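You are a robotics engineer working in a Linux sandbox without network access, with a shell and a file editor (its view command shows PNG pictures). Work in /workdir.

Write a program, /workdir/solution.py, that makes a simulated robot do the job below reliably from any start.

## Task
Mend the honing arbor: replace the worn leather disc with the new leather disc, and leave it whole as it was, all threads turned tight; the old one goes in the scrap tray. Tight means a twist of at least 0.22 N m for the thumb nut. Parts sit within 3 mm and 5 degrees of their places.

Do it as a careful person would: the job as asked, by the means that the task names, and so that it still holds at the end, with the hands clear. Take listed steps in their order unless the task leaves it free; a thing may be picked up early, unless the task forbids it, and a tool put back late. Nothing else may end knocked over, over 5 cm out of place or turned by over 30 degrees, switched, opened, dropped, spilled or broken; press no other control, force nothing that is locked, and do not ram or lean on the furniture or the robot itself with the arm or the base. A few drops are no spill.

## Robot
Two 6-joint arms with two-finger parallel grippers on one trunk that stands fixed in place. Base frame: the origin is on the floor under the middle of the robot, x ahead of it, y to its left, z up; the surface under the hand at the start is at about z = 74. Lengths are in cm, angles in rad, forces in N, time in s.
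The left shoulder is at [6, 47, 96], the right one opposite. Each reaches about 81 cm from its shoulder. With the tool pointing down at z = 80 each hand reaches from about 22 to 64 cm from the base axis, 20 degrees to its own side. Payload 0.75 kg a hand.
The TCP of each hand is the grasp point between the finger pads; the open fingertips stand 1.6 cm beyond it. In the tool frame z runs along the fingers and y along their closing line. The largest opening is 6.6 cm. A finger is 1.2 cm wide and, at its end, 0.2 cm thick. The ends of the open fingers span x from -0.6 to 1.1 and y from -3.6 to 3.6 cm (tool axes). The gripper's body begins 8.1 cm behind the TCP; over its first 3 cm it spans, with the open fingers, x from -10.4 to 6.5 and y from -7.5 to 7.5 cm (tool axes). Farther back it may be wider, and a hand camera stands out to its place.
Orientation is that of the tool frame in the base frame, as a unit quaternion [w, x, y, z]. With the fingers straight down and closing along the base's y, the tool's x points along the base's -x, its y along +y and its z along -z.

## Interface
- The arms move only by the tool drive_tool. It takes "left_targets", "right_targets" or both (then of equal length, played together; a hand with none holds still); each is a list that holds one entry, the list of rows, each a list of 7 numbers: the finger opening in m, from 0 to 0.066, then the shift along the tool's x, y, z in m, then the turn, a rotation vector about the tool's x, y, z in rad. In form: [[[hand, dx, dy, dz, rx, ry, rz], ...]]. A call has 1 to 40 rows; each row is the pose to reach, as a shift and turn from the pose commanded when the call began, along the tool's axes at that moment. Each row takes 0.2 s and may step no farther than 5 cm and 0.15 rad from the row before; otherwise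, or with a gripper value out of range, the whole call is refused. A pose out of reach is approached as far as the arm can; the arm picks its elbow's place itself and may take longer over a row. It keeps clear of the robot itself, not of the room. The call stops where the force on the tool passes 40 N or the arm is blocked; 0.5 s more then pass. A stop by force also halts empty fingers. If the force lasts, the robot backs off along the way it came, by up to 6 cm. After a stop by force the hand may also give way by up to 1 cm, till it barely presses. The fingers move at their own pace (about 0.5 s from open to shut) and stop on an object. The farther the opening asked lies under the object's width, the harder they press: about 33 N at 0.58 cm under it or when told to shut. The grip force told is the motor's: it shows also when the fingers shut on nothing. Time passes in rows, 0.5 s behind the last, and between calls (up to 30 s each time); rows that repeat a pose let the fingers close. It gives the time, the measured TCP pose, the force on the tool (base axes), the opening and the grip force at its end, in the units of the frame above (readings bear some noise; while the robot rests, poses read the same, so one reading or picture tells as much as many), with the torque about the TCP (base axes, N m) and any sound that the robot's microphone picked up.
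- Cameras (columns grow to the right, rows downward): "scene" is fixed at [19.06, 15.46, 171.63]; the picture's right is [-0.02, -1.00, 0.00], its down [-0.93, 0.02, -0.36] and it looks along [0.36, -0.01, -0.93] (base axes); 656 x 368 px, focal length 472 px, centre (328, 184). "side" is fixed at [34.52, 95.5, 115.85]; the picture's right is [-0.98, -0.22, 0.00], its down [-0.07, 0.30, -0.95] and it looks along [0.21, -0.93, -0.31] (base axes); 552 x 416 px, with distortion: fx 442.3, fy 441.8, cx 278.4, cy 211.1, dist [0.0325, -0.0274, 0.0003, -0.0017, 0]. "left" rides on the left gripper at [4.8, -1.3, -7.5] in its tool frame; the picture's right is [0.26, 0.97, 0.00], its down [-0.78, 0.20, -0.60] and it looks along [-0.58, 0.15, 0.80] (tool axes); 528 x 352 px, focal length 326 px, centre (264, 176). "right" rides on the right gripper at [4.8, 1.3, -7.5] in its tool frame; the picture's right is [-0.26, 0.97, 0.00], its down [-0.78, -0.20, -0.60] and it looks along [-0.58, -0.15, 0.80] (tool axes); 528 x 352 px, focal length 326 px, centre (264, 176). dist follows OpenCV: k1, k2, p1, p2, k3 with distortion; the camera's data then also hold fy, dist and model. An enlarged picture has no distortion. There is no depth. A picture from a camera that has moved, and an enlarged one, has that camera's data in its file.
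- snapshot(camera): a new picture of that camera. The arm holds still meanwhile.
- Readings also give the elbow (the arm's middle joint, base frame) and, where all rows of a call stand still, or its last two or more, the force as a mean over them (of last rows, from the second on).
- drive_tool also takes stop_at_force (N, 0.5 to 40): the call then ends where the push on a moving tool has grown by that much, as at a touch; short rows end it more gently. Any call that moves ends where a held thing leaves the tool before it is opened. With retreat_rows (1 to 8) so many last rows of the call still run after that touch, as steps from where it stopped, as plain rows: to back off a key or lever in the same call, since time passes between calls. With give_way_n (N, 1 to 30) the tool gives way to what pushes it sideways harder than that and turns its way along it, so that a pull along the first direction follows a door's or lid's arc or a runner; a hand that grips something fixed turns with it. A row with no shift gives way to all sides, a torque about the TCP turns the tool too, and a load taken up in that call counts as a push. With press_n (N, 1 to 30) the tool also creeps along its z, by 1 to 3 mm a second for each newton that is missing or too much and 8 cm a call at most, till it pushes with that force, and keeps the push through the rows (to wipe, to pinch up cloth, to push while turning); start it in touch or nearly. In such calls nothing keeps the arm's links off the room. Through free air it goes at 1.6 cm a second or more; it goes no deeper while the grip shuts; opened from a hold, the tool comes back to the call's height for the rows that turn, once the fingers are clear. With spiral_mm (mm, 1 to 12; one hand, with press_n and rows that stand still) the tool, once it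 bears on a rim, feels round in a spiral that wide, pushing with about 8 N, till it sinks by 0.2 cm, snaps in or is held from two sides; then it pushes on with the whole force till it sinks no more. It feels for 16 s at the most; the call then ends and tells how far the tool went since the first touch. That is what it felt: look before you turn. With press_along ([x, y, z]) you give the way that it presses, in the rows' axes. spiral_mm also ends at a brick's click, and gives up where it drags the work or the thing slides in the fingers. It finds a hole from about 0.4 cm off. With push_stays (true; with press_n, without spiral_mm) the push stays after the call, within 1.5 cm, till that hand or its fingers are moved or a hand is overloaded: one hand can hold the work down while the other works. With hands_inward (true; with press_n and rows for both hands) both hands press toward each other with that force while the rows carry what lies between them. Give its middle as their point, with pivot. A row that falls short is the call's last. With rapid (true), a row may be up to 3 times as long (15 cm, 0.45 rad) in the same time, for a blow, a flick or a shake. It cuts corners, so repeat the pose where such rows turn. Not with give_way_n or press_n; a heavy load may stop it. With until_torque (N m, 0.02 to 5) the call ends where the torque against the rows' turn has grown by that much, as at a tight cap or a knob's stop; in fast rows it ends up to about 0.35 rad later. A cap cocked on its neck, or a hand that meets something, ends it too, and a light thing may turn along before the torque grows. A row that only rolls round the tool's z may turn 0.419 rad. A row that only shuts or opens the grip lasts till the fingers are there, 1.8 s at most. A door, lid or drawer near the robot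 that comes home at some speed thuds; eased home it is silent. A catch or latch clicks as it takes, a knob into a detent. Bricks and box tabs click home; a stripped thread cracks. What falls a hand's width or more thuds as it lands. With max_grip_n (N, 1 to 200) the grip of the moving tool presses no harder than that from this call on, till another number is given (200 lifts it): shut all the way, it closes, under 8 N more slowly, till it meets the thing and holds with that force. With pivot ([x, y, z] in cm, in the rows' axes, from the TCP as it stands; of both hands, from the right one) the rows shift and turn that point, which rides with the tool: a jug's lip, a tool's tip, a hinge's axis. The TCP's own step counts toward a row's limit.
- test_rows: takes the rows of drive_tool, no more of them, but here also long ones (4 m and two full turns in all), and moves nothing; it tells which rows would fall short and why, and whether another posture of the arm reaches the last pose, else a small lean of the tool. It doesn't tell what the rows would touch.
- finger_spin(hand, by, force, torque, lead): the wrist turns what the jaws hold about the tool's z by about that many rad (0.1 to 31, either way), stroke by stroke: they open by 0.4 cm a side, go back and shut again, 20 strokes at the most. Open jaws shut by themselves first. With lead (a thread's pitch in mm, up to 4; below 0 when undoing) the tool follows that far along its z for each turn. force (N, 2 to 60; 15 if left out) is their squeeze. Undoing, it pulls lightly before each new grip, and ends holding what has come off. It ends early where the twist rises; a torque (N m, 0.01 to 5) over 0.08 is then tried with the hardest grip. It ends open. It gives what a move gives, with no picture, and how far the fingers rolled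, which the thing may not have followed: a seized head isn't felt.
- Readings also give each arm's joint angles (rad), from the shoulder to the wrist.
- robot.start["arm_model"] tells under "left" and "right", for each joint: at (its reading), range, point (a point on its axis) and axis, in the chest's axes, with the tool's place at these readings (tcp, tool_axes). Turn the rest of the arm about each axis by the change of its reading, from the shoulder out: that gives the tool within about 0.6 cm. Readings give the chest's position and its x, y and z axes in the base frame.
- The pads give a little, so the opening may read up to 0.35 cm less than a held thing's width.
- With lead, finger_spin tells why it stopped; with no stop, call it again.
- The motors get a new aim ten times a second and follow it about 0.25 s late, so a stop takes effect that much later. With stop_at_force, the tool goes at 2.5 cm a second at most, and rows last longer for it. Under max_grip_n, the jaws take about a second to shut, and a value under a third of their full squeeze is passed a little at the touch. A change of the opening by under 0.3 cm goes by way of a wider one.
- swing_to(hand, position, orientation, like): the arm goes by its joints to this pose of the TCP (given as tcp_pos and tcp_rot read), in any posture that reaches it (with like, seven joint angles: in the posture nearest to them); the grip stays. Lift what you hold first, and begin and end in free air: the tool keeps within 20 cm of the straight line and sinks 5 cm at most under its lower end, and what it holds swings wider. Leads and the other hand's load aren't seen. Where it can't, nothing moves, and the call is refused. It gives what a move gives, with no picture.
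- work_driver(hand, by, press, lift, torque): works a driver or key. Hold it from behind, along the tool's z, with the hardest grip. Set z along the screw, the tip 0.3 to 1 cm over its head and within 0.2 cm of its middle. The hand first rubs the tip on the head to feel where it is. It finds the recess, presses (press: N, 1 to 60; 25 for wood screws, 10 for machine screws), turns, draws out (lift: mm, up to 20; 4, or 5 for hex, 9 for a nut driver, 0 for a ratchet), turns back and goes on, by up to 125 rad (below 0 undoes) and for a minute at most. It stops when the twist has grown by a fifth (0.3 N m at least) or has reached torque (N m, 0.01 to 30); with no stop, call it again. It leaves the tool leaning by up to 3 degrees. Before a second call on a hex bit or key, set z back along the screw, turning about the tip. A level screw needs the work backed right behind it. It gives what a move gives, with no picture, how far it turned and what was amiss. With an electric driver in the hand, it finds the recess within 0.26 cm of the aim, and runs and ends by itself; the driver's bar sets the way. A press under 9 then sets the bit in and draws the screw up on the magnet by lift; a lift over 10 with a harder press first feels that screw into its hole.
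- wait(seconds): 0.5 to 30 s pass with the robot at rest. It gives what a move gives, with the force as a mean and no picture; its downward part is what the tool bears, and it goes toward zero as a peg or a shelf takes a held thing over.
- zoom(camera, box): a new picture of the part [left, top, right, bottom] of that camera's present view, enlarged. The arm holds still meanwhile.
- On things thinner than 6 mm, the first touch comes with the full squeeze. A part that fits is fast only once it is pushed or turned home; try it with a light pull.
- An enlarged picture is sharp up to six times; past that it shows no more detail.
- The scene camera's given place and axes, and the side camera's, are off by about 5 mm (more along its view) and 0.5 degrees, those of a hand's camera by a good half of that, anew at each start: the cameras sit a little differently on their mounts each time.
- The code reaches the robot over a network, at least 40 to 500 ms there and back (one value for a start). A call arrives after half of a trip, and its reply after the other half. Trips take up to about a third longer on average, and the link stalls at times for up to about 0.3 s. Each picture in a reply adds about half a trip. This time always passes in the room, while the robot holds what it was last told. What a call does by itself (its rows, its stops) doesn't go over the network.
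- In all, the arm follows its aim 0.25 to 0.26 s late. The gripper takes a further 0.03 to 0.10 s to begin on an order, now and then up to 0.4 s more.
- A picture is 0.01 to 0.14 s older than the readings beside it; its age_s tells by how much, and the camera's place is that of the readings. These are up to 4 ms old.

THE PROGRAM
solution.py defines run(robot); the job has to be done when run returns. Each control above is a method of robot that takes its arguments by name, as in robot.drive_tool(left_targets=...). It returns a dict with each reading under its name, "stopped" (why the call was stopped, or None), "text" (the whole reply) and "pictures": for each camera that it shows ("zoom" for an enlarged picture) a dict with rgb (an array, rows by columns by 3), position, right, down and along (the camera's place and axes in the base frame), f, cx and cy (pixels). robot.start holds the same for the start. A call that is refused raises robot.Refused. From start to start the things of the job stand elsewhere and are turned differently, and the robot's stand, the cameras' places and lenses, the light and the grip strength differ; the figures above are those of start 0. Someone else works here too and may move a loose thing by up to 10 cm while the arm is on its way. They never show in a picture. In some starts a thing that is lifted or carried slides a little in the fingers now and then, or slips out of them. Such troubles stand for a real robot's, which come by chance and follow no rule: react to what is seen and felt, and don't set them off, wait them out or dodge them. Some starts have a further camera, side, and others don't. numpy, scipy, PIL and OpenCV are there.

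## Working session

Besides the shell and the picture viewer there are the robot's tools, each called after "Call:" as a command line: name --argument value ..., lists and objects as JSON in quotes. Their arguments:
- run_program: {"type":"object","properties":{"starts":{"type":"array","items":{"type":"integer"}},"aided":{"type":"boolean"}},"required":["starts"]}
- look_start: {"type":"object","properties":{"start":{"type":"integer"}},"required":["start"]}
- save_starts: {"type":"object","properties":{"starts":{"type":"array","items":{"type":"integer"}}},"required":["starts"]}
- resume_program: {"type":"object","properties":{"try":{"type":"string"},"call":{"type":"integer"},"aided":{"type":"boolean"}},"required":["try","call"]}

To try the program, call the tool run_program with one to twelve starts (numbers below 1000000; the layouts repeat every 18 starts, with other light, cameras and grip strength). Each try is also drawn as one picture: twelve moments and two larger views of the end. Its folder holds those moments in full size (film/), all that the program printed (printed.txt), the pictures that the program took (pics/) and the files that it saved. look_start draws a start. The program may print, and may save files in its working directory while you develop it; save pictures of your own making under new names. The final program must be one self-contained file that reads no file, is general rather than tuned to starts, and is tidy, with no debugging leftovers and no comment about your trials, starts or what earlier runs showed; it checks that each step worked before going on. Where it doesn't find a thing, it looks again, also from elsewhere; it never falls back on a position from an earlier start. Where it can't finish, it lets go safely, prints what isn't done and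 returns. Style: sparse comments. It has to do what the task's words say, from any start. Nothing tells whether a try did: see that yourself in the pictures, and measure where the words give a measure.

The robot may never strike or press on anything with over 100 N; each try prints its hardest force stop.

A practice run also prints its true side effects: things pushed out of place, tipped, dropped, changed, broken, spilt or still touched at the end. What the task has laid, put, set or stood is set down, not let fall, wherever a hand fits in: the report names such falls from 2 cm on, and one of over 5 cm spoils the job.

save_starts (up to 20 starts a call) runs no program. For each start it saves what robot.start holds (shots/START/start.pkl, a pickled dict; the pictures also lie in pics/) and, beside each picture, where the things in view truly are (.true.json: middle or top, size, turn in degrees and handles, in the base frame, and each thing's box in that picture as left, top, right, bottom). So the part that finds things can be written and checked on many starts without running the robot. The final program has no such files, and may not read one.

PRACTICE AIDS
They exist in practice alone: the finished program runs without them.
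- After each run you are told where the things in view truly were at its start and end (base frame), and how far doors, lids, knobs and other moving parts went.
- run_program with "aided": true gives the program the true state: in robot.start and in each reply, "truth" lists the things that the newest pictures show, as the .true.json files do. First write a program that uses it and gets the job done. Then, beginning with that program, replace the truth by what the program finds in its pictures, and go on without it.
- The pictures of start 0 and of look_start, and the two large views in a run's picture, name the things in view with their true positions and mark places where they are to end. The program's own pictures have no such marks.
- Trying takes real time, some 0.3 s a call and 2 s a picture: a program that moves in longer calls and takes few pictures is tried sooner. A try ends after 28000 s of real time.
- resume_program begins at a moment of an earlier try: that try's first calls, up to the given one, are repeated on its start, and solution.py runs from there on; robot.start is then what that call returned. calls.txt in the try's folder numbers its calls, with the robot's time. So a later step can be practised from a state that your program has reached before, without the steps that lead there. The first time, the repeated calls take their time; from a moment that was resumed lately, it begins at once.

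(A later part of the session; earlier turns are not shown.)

```bash
cd /workdir && ls && ls src dev runs && wc -l src/* dev/*.py && cat src/a_geom.py src/b_models.py
```

```text
dev
pics
runs
shots
solution.py
src
start0
dev:
allf.pkl
devlib.py
e1.py
e2.py
e3.py
e4.py
e5.py
kin.py
left0.png
left1.png
m.png
m_004_start0.png
m_006_start1.png
m_006_start15.png
m_006_start4.png
m_006_start7.png
mont.py
mv.py
ov.py
right0.png
right1.png
scene0.png
scene1.png
side0.png
side1.png
t1.py
t2.py
t3.py
t4.py
t5.py
t6.py
t7.py
v0.py
v1.py
wrap.py

runs:
002_start7
003_start0
004_start0
005_start0
006_start1
006_start15
006_start4
006_start7
007_start1
007_start11
007_start9
008_start1
008_start4
008_start7

src:
a_geom.py
b_models.py
c_view.py
d_arm.py
  106 src/a_geom.py
   88 src/b_models.py
  110 src/c_view.py
  184 src/d_arm.py
   51 dev/devlib.py
   17 dev/e1.py
   18 dev/e2.py
   30 dev/e3.py
   57 dev/e4.py
   18 dev/e5.py
   19 dev/kin.py
   12 dev/mont.py
    7 dev/mv.py
   18 dev/ov.py
   17 dev/t1.py
   11 dev/t2.py
   22 dev/t3.py
   22 dev/t4.py
   46 dev/t5.py
   37 dev/t6.py
   10 dev/t7.py
   26 dev/v0.py
   87 dev/v1.py
   45 dev/wrap.py
 1058 total
"""Replace the worn leather disc of the honing arbor. Lengths are in cm, angles in rad."""
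from dataclasses import dataclass

import cv2
import numpy as np

UP = np.array([0.0, 0.0, 1.0])
DOWN = np.diag([-1.0, 1.0, -1.0])
TABLE = 74.0
OPEN = 6.6
TIP = np.array([0.25, 0.0, 1.71])
FOOT_RADIUS = 7.5
SPINDLE_TOP = 14.9
BORE = 0.52
LOBE = 2 * np.pi / 7
PITCH = 0.15


@dataclass(frozen=True)
class Part:
    name: str
    radius: float
    height: float
    seat: float
    chamfer: float = 0.12
    core: float = 0.0


REEDED = Part("reeded disc", 2.9, 1.8, 5.2, 0.3)
WORN = Part("worn leather disc", 2.8, 2.0, 8.6, core=1.58)
NEW = Part("new leather disc", 2.8, 2.0, 8.6, core=1.58)
FELT = Part("felt disc", 2.4, 1.8, 10.6)
FLANGE = Part("flange", 1.9, 1.1, 12.4, 0.08)
NUT = Part("thumb nut", 1.7, 1.8, 13.5, 0.05)


class Trouble(Exception):
    """A step did not work."""


@dataclass
class Pose:
    p: np.ndarray
    R: np.ndarray
    score: float = 0.0

    def __matmul__(self, other):
        return Pose(self.p + self.R @ other.p, self.R @ other.R)

    def inverse(self):
        return Pose(-self.R.T @ self.p, self.R.T)

    def apply(self, points):
        return points @ self.R.T + self.p

    def shifted(self, by):
        return Pose(self.p + by, self.R)

    @property
    def axis(self):
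        return self.R[:, 2]


def upright(p, yaw=0.0):
    return Pose(np.array(p, float), rotation(UP * yaw))


def norm(v):
    return np.linalg.norm(v, axis=-1)


def unit(v):
    return v / np.maximum(norm(v), 1e-9)[..., None]


def rotation(vector):
    return cv2.Rodrigues(np.array(vector, float))[0]


def rotation_vector(R):
    w = np.array([R[2, 1] - R[1, 2], R[0, 2] - R[2, 0], R[1, 0] - R[0, 1]]) / 2
    return unit(w) * np.arctan2(norm(w), (np.trace(R) - 1) / 2)


def angle(a, b):
    return np.arctan2(norm(np.cross(a, b)), a @ b)


def aligning(a, b):
    """The least rotation that takes direction a to direction b."""
    return rotation(unit(np.cross(a, b)) * angle(a, b))


def heading(v):
    return np.arctan2(v[1], v[0])


def wrap(a, period=2 * np.pi):
    return (a + period / 2) % period - period / 2


def circle(n):
    a = np.linspace(0, 2 * np.pi, n, endpoint=False)
    return np.c_[np.cos(a), np.sin(a), np.zeros(n)]


# ---- Outlines. A model maps the eye's place to the visible edge points and their tangents.

def ring(radius, z, n, eye=None, side=0):
    out = circle(n)
    if side:
        out = out[side * (out @ eye - radius) > 0]
    return out * radius + UP * z, np.cross(UP, out)


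def lobes(z, eye, side, span):
    a = (np.arange(7)[:, None] * LOBE + np.linspace(-span, span, 11) * LOBE).ravel()

    def at(a):
        r = 1.4 + 0.3 * np.abs(np.cos(3.5 * a))
        return np.c_[r * np.cos(a), r * np.sin(a), np.full(len(a), z)]

    points, tangents = at(a), unit(at(a + 1e-3) - at(a))
    facing = side * np.sum((eye - points) * np.cross(tangents, UP), axis=1) > 0
    facing &= side * (unit(points * [1, 1, 0]) @ unit(eye * [1, 1, 0])) > -0.1
    return points[facing], tangents[facing]


def unhidden(edges, eye, cylinders):
    points, tangents = (np.concatenate(a) for a in zip(*edges))
    rays, seen = eye - points, np.ones(len(points), bool)
    nearest = -np.sum(points[:, :2] * rays[:, :2], axis=1) / np.sum(rays[:, :2] ** 2, axis=1)
    for radius, low, high in cylinders:
        enter = np.maximum((low - points[:, 2]) / rays[:, 2], 0)
        leave = (high - points[:, 2]) / rays[:, 2]
        closest = points + np.clip(nearest, enter, leave)[:, None] * rays
        seen &= (leave <= enter) | (norm(closest[:, :2]) > radius - 0.02)
    return points[seen], tangents[seen]


def part_edges(part, eye, z=0.0):
    top = z + part.height
    edges = [ring(BORE, top, 24)]
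    if part is NUT:
        return edges + [lobes(top - part.chamfer, eye, -1, 0.42), lobes(z + 0.6, eye, 1, 0.3)]
    if part.core:
        edges.append(ring(part.core, top, 40))
    return edges + [ring(part.radius, top - part.chamfer, 80, eye, -1),
                    ring(part.radius, z + part.chamfer, 80, eye, 1)]


def part_model(part):
    return lambda eye: unhidden(part_edges(part, eye), eye, [])


def arbor_model(stack):
    def model(eye):
        edges = [ring(FOOT_RADIUS - 0.05, 1.4, 140, eye, -1), ring(FOOT_RADIUS, 0.15, 140, eye, 1)]
        solids = [(REEDED.radius, REEDED.seat, REEDED.seat + REEDED.height), (0.5, 0, SPINDLE_TOP)]
        for part in stack:
            edges += part_edges(part, eye, part.seat)
            solids.append((part.radius, part.seat, part.seat + part.height - part.chamfer))
        if not stack:
            edges += part_edges(REEDED, eye, REEDED.seat)[1:] + [ring(1.2, WORN.seat - 0.05, 40, eye, -1)]
        if NUT not in stack:
            edges.append(ring(0.39, SPINDLE_TOP, 24))
        return unhidden(edges, eye, solids)
    return model


def finger_lines(width, side):
    """Start, direction and length of the three edges that outline a fingertip."""
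    flip, y = np.array([1, side, 1]), width / 2 + 0.02
    return [(flip * [-0.267, y, TIP[2]], flip * [-0.245, 0.05, -1], 2.3),
            (flip * [-0.267, y, TIP[2]], flip * [1.0, 0, 0], 1.04),
            (flip * [0.77, y + 0.08, TIP[2]], flip * [0.245, 0.32, -1], 2.0)]


def finger_model(width):
    edges = [(start + np.linspace(0.15, length - 0.15, 12)[:, None] * way, np.tile(way, (12, 1)))
             for side in (-1, 1) for start, way, length in finger_lines(width, side)]
    return lambda eye: unhidden(edges, eye, [])


def tray_model(eye):
    edges = []
    for out, half, length in (([1, 0, 0], 8.0, 5.0), ([0, 1, 0], 6.5, 6.5)):
        for out in (np.array(out, float), -np.array(out, float)):
            along = np.cross(UP, out)
            edges.append((out * (half - 0.1) + UP * 3.5 + np.linspace(-length, length, 20)[:, None] * along,
                          np.tile(along, (20, 1))))
    return unhidden(edges, eye, [])
```

```bash
cd /workdir && cat src/c_view.py src/d_arm.py
```

```text
# ---- Pictures

class View:
    def __init__(self, picture):
        u, _, v = np.linalg.svd(np.column_stack([picture[k] for k in ("right", "down", "along")]))
        self.camera = Pose(np.array(picture["position"], float), u @ v)
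        self.f, self.centre = picture["f"], np.array([picture["cx"], picture["cy"]]) - 0.5
        self.rgb = np.asarray(picture["rgb"], np.float32) / 255
        lab = cv2.cvtColor(self.rgb, cv2.COLOR_RGB2Lab) * np.float32([1, 1.5, 1.5])
        self.lab = cv2.GaussianBlur(lab, (0, 0), 0.8)
        self.size = np.array(lab.shape[1::-1])
        self.clear = np.zeros(lab.shape[:2], np.uint8)
        self.clear[3:-3, 3:-3] = 1
        self._edges = None

    def pixels(self, points):
        local = (points - self.camera.p) @ self.camera.R
        return local[..., :2] / np.maximum(local[..., 2:], 0.1) * self.f + self.centre

    def cells(self, uv):
        uv = np.clip(np.round(uv), 0, self.size - 1).astype(int)
        return uv[..., 1], uv[..., 0]

    def shows(self, uv):
        return self.clear[self.cells(uv)] > 0

    def cover(self, points):
        """Leave out the part of the picture behind the hull of these points."""
        hull = cv2.convexHull(np.round(self.pixels(points)).astype(np.int32))
        cv2.fillConvexPoly(self.clear, hull, 0)
        cv2.polylines(self.clear, [hull], True, 0, 7)

    def edges(self):
        """Edge strength from 0 to 1, for eight directions of the edge's normal."""
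        if self._edges is None:
            gx, gy = (cv2.Sobel(self.lab, cv2.CV_32F, i, 1 - i, scale=1 / 8) for i in (1, 0))
            xx, xy, yy = (np.einsum("ijk,ijk->ij", a, b) for a, b in ((gx, gx), (gx, gy), (gy, gy)))
            maps = []
            for c, s, _ in circle(16)[:8].tolist():
                across = np.abs(c * c * xx + 2 * c * s * xy + s * s * yy)
                strength = np.clip((np.sqrt(across) - 1.5 * np.sqrt(np.abs(xx + yy - across))) / 3, 0, 1)
                maps.append(cv2.GaussianBlur(cv2.dilate(strength, np.ones((3, 3))), (0, 0), 1.5))
            self._edges = np.where(self.clear, maps, np.float32(0.2))
        return self._edges

    def outline(self, model, pose):
        points, tangents = model(pose.inverse().apply(self.camera.p))
        uv = self.pixels(pose.apply(points))
        along = unit(self.pixels(pose.apply(points + 0.01 * tangents)) - uv)
        return points, uv, along[:, ::-1] * [1, -1]

    def slide(self, model, pose, reach):
        """Shift the pose across the line of sight, by up to reach, to where its outline fits best."""
        points, uv, normals = self.outline(model, pose)
        depth = np.median((pose.apply(points) - self.camera.p) @ self.camera.axis)
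        r = int(np.clip(reach * self.f / max(depth, 1), 2, 70))
        maps = np.pad(self.edges(), ((0, 0), (r, r), (r, r)), constant_values=0.2)
        total = np.zeros((2 * r + 1, 2 * r + 1), np.float32)
        inside = np.all((uv >= 0) & (uv < self.size), axis=1)
        for k, row, col in zip(direction_bins(normals[inside]), *self.cells(uv[inside])):
            total += maps[k, row:row + 2 * r + 1, col:col + 2 * r + 1]
        best = np.array(np.unravel_index(total.argmax(), total.shape))[::-1] - r
        return pose.shifted(self.camera.R[:, :2] @ best * depth / self.f)

    def nearest_edges(self, uv, normals, reach):
        steps = np.arange(-reach - 1, reach + 1.1, 0.5)
        at = (uv[:, None] + steps[:, None] * normals[:, None]).astype(np.float32)
        profile = cv2.remap(self.lab, at[..., 0], at[..., 1], cv2.INTER_CUBIC, borderMode=cv2.BORDER_REPLICATE)
        slope = norm(profile[:, 2:] - profile[:, :-2])
        a, b, c, steps = slope[:, :-2], slope[:, 1:-1], slope[:, 2:], steps[2:-2]
        merit = np.where((b >= a) & (b > c), np.sqrt(b) * np.exp(-(steps / reach) ** 2), 0)
        best = np.arange(len(uv)), merit.argmax(axis=1)
        a, b, c, found = a[best], b[best], c[best], merit[best] > 0
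        offset = np.where(found, steps[best[1]] + 0.25 * (a - c) / np.minimum(a - 2 * b + c, -1e-6), 0)
        return uv + offset[:, None] * normals, found * np.clip((b - 0.7) / 2, 0, 1)

    def fit(self, model, guess, spread, reaches=(10, 6, 4, 3, 2)):
        """Pull the outline onto the picture's edges. spread: how far the guess may be off, in shift and turn."""
        spread, x = np.array(spread, float), np.zeros(6)

        def posed(x):
            return Pose(guess.p + x[:3], rotation(x[3:]) @ guess.R)

        def misfit(x):
            return np.sum((self.pixels(posed(x).apply(points)) - goals) * normals, axis=1)

        for reach in reaches:
            outline = self.outline(model, posed(x))
            points, uv, normals = (a[self.shows(outline[1])] for a in outline)
            if len(points) < 20:
                return Pose(guess.p, guess.R)
            goals, contrast = self.nearest_edges(uv, normals, reach)
            for _ in range(3):
                error = misfit(x)
                jacobian = np.column_stack([(misfit(x + 1e-4 * e) - error) / 1e-4 for e in np.eye(6)])
                weighted = jacobian.T * contrast / (1 + (error / (0.3 * reach)) ** 2) ** 2 / (0.5 * reach) ** 2
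                x -= np.linalg.solve(weighted @ jacobian + np.diag(spread ** -2), weighted @ error + x / spread ** 2)
        result = posed(x)
        result.score = np.mean(np.minimum(3 * contrast, 1) * (np.abs(misfit(x)) < 1.2))
        return result


def direction_bins(normals):
    return np.round(np.arctan2(normals[..., 1], normals[..., 0]) * 8 / np.pi).astype(int) % 8


def best(poses):
    return max(poses, key=lambda pose: pose.score)


# ---- Arms

class Arm:
    JOINTS = [0, 1, 3, 4, 5, 6]
    STRETCH = 59.6
    SLACK = np.array([0.3, 1.5, 0.6, 0.6, 0.6, 2.0]) / 1000

    def __init__(self, robot, name):
        self.robot, self.name = robot, name
        start = robot.start
        model, chest = start["arm_model"][name], np.array(start["chest position"])
        self.zero, self.limits, self.axes, self.points = (
            np.array(model[key])[self.JOINTS] for key in ("at", "range", "axis", "point"))
        self.points += chest
        self.axes = unit(self.axes)
        self.shoulder = self.points[1]
        u, _, v = np.linalg.svd(np.array(model["tool_axes"]).T)
        self.home = Pose(np.array(start[name + "_tcp_pos"]), u @ v)
        self.hand_length = norm(self.points[4] - self.home.p)
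        self.skew = np.eye(3)
        self.opening, self.held = OPEN, None
        self.take_in(start)

        # A joint comes to rest behind its aim; lags holds by how much, going down and going up.
        self.lags = np.array([[-2, -44, -11, -2, -2, -4], [2, -8, -1, 2, 2, 4]]) / 1000
        self.aim = self.q + np.array([0, -9, -4, 0, 0, 0]) / 1000
        self.aim_known = np.ones(6, bool)

        side = 1 if name == "left" else -1
        self.given_mount = Pose(np.array([4.82, -1.275 * side, -7.49]),
                                rotation(UP * -0.2588 * side) @ rotation([0, -0.6394, 0]) @ rotation(UP * np.pi / 2))
        self.mount = Pose(self.given_mount.p, self.given_mount.R)
        self.camera_bias = self.home.p - (View(start["pictures"][name]).camera @ self.given_mount.inverse()).p

    def take_in(self, reply):
        self.position = np.array(reply[self.name + "_tcp_pos"])
        self.width = reply[self.name + "_gripper_width"]
        self.moment = np.array(reply[self.name + "_moment"])
        q = np.array(reply[self.name + "_joint angles"])[self.JOINTS]
        pose, jacobian = self.forward(q)
        j = jacobian[:3]
        self.q = q + j.T @ np.linalg.solve(j @ j.T + 10 * np.eye(3), self.position - pose.p)

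    def forward(self, q):
        link, axes, points = upright([0, 0, 0]), [], []
        for axis, point, turn in zip(self.axes, self.points, q - self.zero):
            axes.append(link.R @ axis)
            points.append(link.apply(point))
            R = rotation(axis * turn)
            link = link @ Pose(point - R @ point, R)
        tool = link @ self.home
        return tool, np.vstack([np.cross(axes, tool.p - np.array(points)).T, np.array(axes).T])

    def joints_for(self, pose, q):
        R = self.skew_at(pose.p).T @ pose.R
        for _ in range(30):
            now, jacobian = self.forward(q)
            error = np.r_[pose.p - now.p, rotation_vector(R @ now.R.T)]
            if norm(error) < 1e-4:
                break
            step = np.linalg.lstsq(jacobian, error, rcond=1e-6)[0]
            q = q + step * min(1, 0.3 / np.abs(step).max())
            q[2] = max(q[2], 0.27)
        if norm(error[:3]) > 1 or np.any(q < self.limits[:, 0]) or np.any(q > self.limits[:, 1]):
            raise Trouble(f"a pose is out of the {self.name} arm's reach")
        return q

    def skew_at(self, p):
        """Turns the tool's axes as they are read into the true ones."""
        swivel = rotation(UP * heading(p - self.shoulder))
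        return swivel @ self.skew @ swivel.T

    def correct_skew(self, R):
        swivel = rotation(UP * heading(self.position - self.shoulder))
        self.skew = swivel.T @ R @ swivel @ self.skew

    @property
    def pose(self):
        return Pose(self.position, self.skew_at(self.position) @ self.forward(self.q)[0].R)

    def reaches(self, pose, spare=0.0):
        wrist = pose.p - self.hand_length * (self.skew_at(pose.p).T @ pose.axis)
        return norm(wrist - self.shoulder) < self.STRETCH - spare

    def over(self, p, lean=0.0, yaw=0.0, axis=UP):
        """The tool pointing down an axis, its camera toward the shoulder, leaning about the closing line."""
        R = aligning(UP, axis) @ rotation(UP * (heading(p - self.shoulder) + yaw))
        return Pose(np.array(p, float), R @ rotation([0, -lean, 0]) @ DOWN)

    def lean_for(self, p, least=0.0, yaw=0.0, axis=UP):
        for lean in np.arange(least, 0.8, 0.01):
            if self.reaches(self.over(p, lean, yaw, axis)):
                return lean
        return np.inf

    def drive(self, rows, **options):
        rows = [[self.opening / 100 if len(row) == 6 else row[0] / 100, *(np.array(row[-6:-3]) / 100), *row[-3:]]
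                for row in rows]
        targets = {self.name + "_targets": [[[float(x) for x in row] for row in rows]]}
        reply = self.robot.drive_tool(**targets, **options)
        self.take_in(reply)
        return reply["stopped"]

    def load(self, q):
        """How the lag of each joint grows with the arm's outreach."""
        outreach = (np.sin(q[1] + 0.2) + np.sin(q[1] + q[2])) / 1.7
        return np.array([1, outreach, 1, 1, 1, 1])

    def lose_aim(self):
        self.aim = self.q + self.lags.mean(axis=0) * self.load(self.q)
        self.aim_known[:] = False

    def move(self, *poses, speed=18.0, rest=0, free=True):
        """Go through the poses in straight lines, leading each joint by its lag."""
        path, last = [], self.pose
        for pose in poses:
            turn = rotation_vector(pose.R @ last.R.T)
            n = int(max(norm(pose.p - last.p) / (0.2 * speed), norm(turn) / 0.1)) + 1
            path += [Pose(last.p + (pose.p - last.p) * s, rotation(turn * s) @ last.R) for s in np.arange(1, n + 1) / n]
            last = pose
        q, reached, aims, way = self.q, self.q, [self.aim], np.zeros(6)
        for pose in path:
            q = self.joints_for(pose, q)
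            moves = np.abs(q - reached) > np.where((q - reached) * way > 0, 0, self.SLACK)
            way = np.where(moves, np.sign(q - reached), way)
            reached = np.where(moves, q, reached)
            aim = np.where(moves, q + np.where(way > 0, self.lags[1], self.lags[0]) * self.load(q), aims[-1])
            step = self.forward(aims[-1])[0].inverse() @ self.forward(aim)[0]
            n = int(max(norm(step.p) / 4.7, norm(rotation_vector(step.R)) / 0.14)) + 1
            aims += list(np.linspace(aims[-1], aim, n + 1)[1:])
        aims = aims[1:] + aims[-1:] * rest
        for first in range(0, len(aims), 40):
            batch, origin = aims[first:first + 40], self.forward(self.aim)[0].inverse()
            steps = [origin @ self.forward(aim)[0] for aim in batch]
            stopped = self.drive([[*step.p, *rotation_vector(step.R)] for step in steps])
            self.aim = batch[-1].copy()
            if stopped:
                self.lose_aim()
                raise Trouble(f"the {self.name} arm was stopped: {stopped}")
        if free and rest >= 3:
            self.learn_lags(way)

    def learn_lags(self, way):
        load = self.load(self.q)
        for i in np.flatnonzero(way):
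            side = int(way[i] > 0)
            if self.aim_known[i]:
                self.lags[side, i] = (self.aim[i] - self.q[i]) / load[i]
            else:
                self.aim[i], self.aim_known[i] = self.q[i] + self.lags[side, i] * load[i], True

    def settle(self, pose, across=0.06, height=0.15):
        for _ in range(5):
            error = self.position - pose.p
            if norm(error[:2]) < across and abs(error[2]) < height:
                break
            self.move(pose if abs(error[2]) > height / 2 else pose.shifted(UP * error[2]), speed=2, rest=3)

    def grip(self, opening, **options):
        self.opening = opening
        return self.drive([[0.0] * 6] * 2, **options)

    def view(self, picture=None):
        """A picture of the hand's camera, placed where the camera truly is."""
        view = View(picture or self.robot.snapshot(camera=self.name)["pictures"][self.name])
        tool = (view.camera @ self.given_mount.inverse()).shifted(self.camera_bias)
        view.tool = Pose(tool.p, self.skew_at(tool.p) @ tool.R)
        if self.mount.score < 0.95 and self.width > OPEN - 0.2:
            self.find_mount(view)
        view.camera = view.tool @ self.mount
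        for side in (-1, 1):
            lines = finger_lines(self.width, side)[::2]
            view.cover(view.tool.apply(np.array([start + s * way for start, way, _ in lines for s in (0, 7)])))
        return view

    def find_mount(self, view):
        view.camera, fingers = self.given_mount, finger_model(self.width)
        guess = view.slide(fingers, upright([0, 0, 0]), 1.0)
        seen = view.fit(fingers, guess, [0.4] * 3 + [0.005] * 3, (16, 12, 8, 5, 3, 2))
        if seen.score > max(self.mount.score, 0.7):
            self.mount = seen.inverse() @ self.given_mount
            self.mount.score = seen.score
```

```bash
cd /workdir && cat dev/e4.py dev/wrap.py dev/devlib.py dev/mv.py dev/v0.py dev/mont.py
```

```text
def see_arbor(arm, guess, stack, reach=3):
    v = arm.view(); m = arbor_model(stack)
    g = v.slide(m, guess, reach)
    a = best(v.fit(m, Pose(g.p, g.R @ rotation(UP*k*LOBE/3)), [2,2,2,.08,.08,.3], (16,12,8,6,4,3,2)) for k in range(3))
    note('arbor', ps(a), 'top', a.apply(UP*15.3).round(2), 'mount', arm.mount.score); return a, v
def roll(arm, by, step=0.41, pre=(), post=(), **o):
    n = int(abs(by)/step)+1
    rows = [[w,0,0,0,0,0,0] for w in pre]
    if pre: arm.opening = pre[-1]
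    rows += [[arm.opening,0,0,0,0,0,by*i/n] for i in range(1,n+1)] + [[w,0,0,0,0,0,by] for w in post]
    st = arm.drive(rows, **o)
    if post: arm.opening = post[-1]
    arm.aim[5] = arm.q[5]
    return st
def run(robot):
    L = Arm(robot, 'left'); L.view(robot.start['pictures']['left'])
    A = upright(np.r_[robot.truth['arbor foot']['centre'][:2], 74]); stack=[WORN,FELT,FLANGE,NUT]
    u = unit((A.p-L.shoulder)*[1,1,0])
    p = A.p - 9*u + UP*22
    L.move(L.over(p, L.lean_for(p)), rest=3)
    for i in range(2):
        A, v = see_arbor(L, A, stack)
        c = aligning(A.axis, UP); L.correct_skew(c); A = Pose(v.tool.p + c@(A.p-v.tool.p), c@A.R)
        p = A.p + UP*18.5; lean = L.lean_for(p)
        if i == 0: L.move(L.over(p, lean), rest=3); L.settle(L.over(p,lean), .2, .4)
    p = A.p + UP*15.7; lean = L.lean_for(p); note('lean', lean, 'skew', np.degrees(rotation_vector(L.skew)))
    o = L.forward(L.aim)[0]; 
    yaw = wrap(heading(A.R[:,0]) - heading(u) - np.pi/2, LOBE/2)
    G = L.over(p, lean); G = Pose(G.p, G.R@rotation(-UP*yaw))
    L.opening = 4.8
    L.move(G, speed=4, rest=3); L.settle(G); note('at nut', L.position-G.p)
    roll(L, 2.69-(0 if 1 else 0), post=[4.8]); L.grip(0); note('width', L.width, L.position-G.p); L.view()
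    for k in range(8):
        roll(L, -6*LOBE); note('w', L.width, L.position-G.p, L.moment); tr('thumb nut','arbor foot')
        if k < 7:
            roll(L, 6*LOBE, pre=[4.6], post=[4.6])
            if k in (2,5): L.settle(Pose(G.p+UP*.13*(k+1), L.pose.R))
            L.grip(0); note('  w', L.width)
    L.view()
    z0 = L.pose
    roll(L, 3*LOBE, pre=[4.6], post=[4.6]); L.view(); tr('thumb nut'); L.grip(0); z0 = L.pose
    L.move(z0.shifted(UP*1.2), speed=2, rest=3); note('lift', L.position-z0.p, L.width); tr('thumb nut')
    v = L.view(); m = part_model(NUT); g = upright(A.p+UP*15.6)
    f = best(v.fit(m, v.slide(m, upright(g.p, k*LOBE/4), .6), [.4,.4,.4,.1,.1,.3]) for k in range(4)); note('nut', ps(f), 'rel arbor', f.p-A.p)
    T = L.pose.shifted((A.p-f.p)*[1,1,0]); L.settle(T)
    L.move(T.shifted(-UP*1.5), speed=1, rest=3, free=False); note('down', L.position-z0.p); tr('thumb nut')
    roll(L, 3*LOBE, until_torque=.2); tr('thumb nut')
    for k in range(9):
        roll(L, -6*LOBE, pre=[4.6], post=[4.6])
        if k in (1,4): L.settle(Pose(G.p+UP*(.6 if k==1 else .1), L.pose.R))
        L.grip(0); q = L.q[5]
        st = roll(L, 6*LOBE, until_torque=.2); note('w', L.width, L.position-G.p, L.moment, L.q[5]-q); tr('thumb nut','arbor foot')
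        if st: print(robot.log[-1][2]['text']); break
    for i in range(2):
        L.take_in(robot.wait(seconds=.5)); note(L.q, L.moment, L.position-G.p)
    L.grip(4.6); note(L.q, L.moment, L.position-G.p); tr('thumb nut')
    L.view()


import pickle as _pickle, time as _time, traceback as _tb
class _Log:
    def __init__(s, robot):
        s._r = robot; s.start = robot.start; s.Refused = robot.Refused; s.log = []; s.truth = {}; s.notes = []; s.t = 0; s._upd(robot.start)
    def _upd(s, r):
        for t in r.get('truth', []):
            if 'centre' in t: s.truth[t['name']] = t
        s.t = r.get('time', s.t)
    def __getattr__(s, name):
        def call(**k):
            r = getattr(s._r, name)(**k); s._upd(r); s.log.append((name, k, r))
            if r['stopped']: note('STOP', name, r['stopped'])
            return r
        return call
_L = None
def note(*a):
    print(f'[{len(_L.log)} {_L.t:.0f}s]', *a)
def tr(*names):
    note('truth', [(n, _L.truth[n]['centre'], _L.truth[n]['yaw'], _L.truth[n]['tilt']) for n in names if n in _L.truth])
def ps(p): return f'{np.round(p.p,2)} tilt {np.round(np.degrees(p.axis[:2]),1)} yaw {np.degrees(heading(p.R[:,0])):.0f} s {p.score:.2f}'
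_move, _view, _fit = Arm.move, Arm.view, View.fit
def _m(self, *poses, **k):
    q0 = self.q.copy()
    try: return _move(self, *poses, **k)
    finally: _L.notes.append(('move', len(_L.log), self.name, q0, self.q.copy(), self.aim.copy(), poses[-1].p, self.position, k))
def _v(self, picture=None):
    v = _view(self, picture); v.n = len(_L.log) if picture is None else 0
    _L.notes.append(('view', v.n, self.name, v.camera.p, v.camera.R, v.tool.p, v.tool.R, self.width)); return v
def _f(self, model, guess, *a, **k):
    r = _fit(self, model, guess, *a, **k)
    if hasattr(self, 'n'):
        uv = self.outline(model, r)[1]; _L.notes.append(('fit', self.n, r.p, r.R, r.score, uv[self.shows(uv)].astype(np.float32), model.__qualname__.split('.')[0]))
    return r
Arm.move, Arm.view, View.fit = _m, _v, _f
_run = run
def run(robot):
    global _L
    _L = _Log(robot); t0 = _time.time(); np.set_printoptions(suppress=True, precision=3, linewidth=200)
    try: _run(_L)
    except Exception: print(_tb.format_exc()[-1200:])
    finally:
        _pickle.dump((robot.start, _L.log), open('log.pkl', 'wb')); _pickle.dump(_L.notes, open('notes.pkl', 'wb'))
        print('real', round(_time.time() - t0), 'cpu', round(_time.process_time()))
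import numpy as np, pickle, os
from scipy.spatial.transform import Rotation as Rot
DOWN=np.diag([-1.,1,-1])
def q2R(q): return Rot.from_quat([q[1],q[2],q[3],q[0]]).as_matrix()
def Rz(a): return Rot.from_rotvec([0,0,a]).as_matrix()
def RV(v): return Rot.from_rotvec(v).as_matrix()
class Dev:
    def __init__(s,robot):
        s.r=robot; s.last=robot.start; s.log=[]; s.grip={'left':6.6,'right':6.6}; s.n=0
        s.truth={}
        s.upd(robot.start)
    def upd(s,r):
        for t in r.get('truth',[]):
            if 'centre' in t: s.truth[t['name']]=t
        if 'left_tcp_pos' in r: s.last=r
    def call(s,name,**k):
        r=getattr(s.r,name)(**k); s.upd(r); s.n+=1
        s.log.append((name,k,r))
        return r
    def pose(s,h='left'): return np.array(s.last[h+'_tcp_pos']),q2R(s.last[h+'_tcp_rot'])
    def show(s,tag='',h='left'):
        r=s.last; print(s.n,tag,r['time'],r[h+'_tcp_pos'],r[h+'_tcp_rot'],'F',r[h+'_wrist_force'],'M',r[h+'_moment'],'w',r[h+'_gripper_width'],r[h+'_gripper_force'],r[h+'_joint angles'],r['stopped'])
    def rel(s,dp,dr=(0,0,0),h='left',step=2.5,hold=0,**k):
        p,R=s.pose(h); d=R.T@np.array(dp,float); w=R.T@np.array(dr,float)
        n=int(max(1,np.ceil(np.linalg.norm(d)/step),np.ceil(np.linalg.norm(w)/0.14)))
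        rows=[[s.grip[h]/100,*(d*min(i,n)/n/100),*(w*min(i,n)/n)] for i in range(1,n+1+hold)]
        return s.call('drive_tool',**{h+'_targets':[[[float(x) for x in r] for r in rows]]},**k)
    def goto(s,p1,R1,h='left',it=1,**k):
        for _ in range(it):
            p,R=s.pose(h)
            r=s.rel(np.array(p1)-p,Rot.from_matrix(R1@R.T).as_rotvec(),h,**k)
        return r
    def save(s): pickle.dump((s.r.start,s.log),open('log.pkl','wb'))
    def tr(s,*names):
        print('     ',[(n,s.truth[n]['centre'],s.truth[n]['yaw'],s.truth[n]['tilt']) for n in names])
    def extra(s):
        print('     ',[l for l in s.last['text'].split('\n') if not l.startswith(('left_','right_','chest','time'))])
    def swing(s,p,R,h='left'):
        q=Rot.from_matrix(R).as_quat()
        s.call('swing_to',hand=h,position=[float(x) for x in p],orientation=[float(q[i]) for i in (3,0,1,2)],like=s.last[h+'_joint angles'])
        if not hasattr(s,'cmd'): s.cmd={}
        s.cmd[h]=(np.array(p,float),R); s.log[-1][2]['cmd']=(h,)+s.cmd[h]
    def to(s,p1,R1,h='left',step=4,hold=0,**k):
        p,R=s.cmd[h]; d=R.T@(np.array(p1,float)-p); w=Rot.from_matrix(R.T@R1).as_rotvec()
        n=int(max(1,np.ceil(np.linalg.norm(d)/step),np.ceil(np.linalg.norm(w)/0.14)))
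        if np.linalg.norm(d)<1e-6 and np.linalg.norm(w[:2])<1e-6:
            n=int(max(1,np.ceil(abs(w[2])/0.41))); d*=0; w[:2]=0
        rows=[[s.grip[h]/100,*(d*min(i,n)/n/100),*(w*min(i,n)/n)] for i in range(1,n+1+hold)]
        r=s.call('drive_tool',**{h+'_targets':[[[float(x) for x in r] for r in rows]]},**k)
        s.cmd[h]=(np.array(p1,float),R1); r['cmd']=(h,)+s.cmd[h]
        return r
import pickle,sys,numpy as np
np.set_printoptions(suppress=True,linewidth=200,precision=2)
run=sys.argv[1]; lo,hi=(int(sys.argv[2]),int(sys.argv[3])) if len(sys.argv)>2 else (0,9999)
for n in pickle.load(open(f'/workdir/runs/{run}/notes.pkl','rb')):
    if n[0]=='move' and lo<=n[1]<=hi:
        _,i,h,q0,q,aim,tp,p,k=n
        print(i,h[0],'q',q[1:3],'dq',((q-q0)*1000).round().astype(int),'e',((aim-q)*1000).round().astype(int),'err',p-tp,*k.values())
import numpy as np, cv2, pickle
from scipy.spatial.transform import Rotation as Rot
from scipy.ndimage import map_coordinates
from scipy.optimize import least_squares
def RV(v): return Rot.from_rotvec(v).as_matrix()
def q2R(q): return Rot.from_quat([q[1],q[2],q[3],q[0]]).as_matrix()
def camRt(p):
    R=np.column_stack([p['right'],p['down'],p['along']]); u,_,v=np.linalg.svd(R)
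    return u@v,np.array(p['position'],float)
def proj(p,R,t,X):
    c=(X-t)@R
    return c[...,:2]/c[...,2:]*p['f']+[p['cx']-.5,p['cy']-.5]
def circ(r,z,n=120):
    a=np.linspace(0,2*np.pi,n,endpoint=False)
    return np.c_[r*np.cos(a),r*np.sin(a),np.full(n,z)]
def load(run):
    start,log=pickle.load(open(f'/workdir/runs/{run}/log.pkl','rb'))
    out=[];last=start
    for c,p in start['pictures'].items(): out.append(dict(p,cam=c,read=start,n=0,truth=start.get('truth')))
    for i,(n,k,r) in enumerate(log):
        if 'left_tcp_pos' in r: last=r
        for c,p in r['pictures'].items(): out.append(dict(p,cam=k.get('camera',c),zoom=c=='zoom',read=last,n=i+1,truth=r.get('truth')))
    return out
def draw(im,uv,col=(0,255,255),s=1):
    for u in uv:
        if np.all(np.abs(u)<5000): cv2.circle(im,tuple(np.round(((u+.5)*s-.5)*16).astype(int)),12,col,-1,cv2.LINE_AA,4)
import sys,cv2,numpy as np,os
def mont(files,out,cols=3,scale=1.0):
    ims=[]
    for f in files:
        im=cv2.imread(f) if isinstance(f,str) else f
        if ims: im=cv2.resize(im,ims[0].shape[1::-1],interpolation=cv2.INTER_AREA)
        else: im=cv2.resize(im,None,fx=scale,fy=scale,interpolation=cv2.INTER_AREA if scale<1 else cv2.INTER_CUBIC)
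        if isinstance(f,str): cv2.putText(im,os.path.basename(f)[:-4],(4,16),0,0.55,(0,255,255),1)
        ims.append(im)
    while len(ims)%cols: ims.append(np.zeros_like(ims[0]))
    cv2.imwrite(out,np.vstack([np.hstack(ims[i:i+cols]) for i in range(0,len(ims),cols)]))
if __name__=='__main__': mont(sys.argv[3:],'/workdir/dev/m.png',int(sys.argv[1]),float(sys.argv[2]))
```

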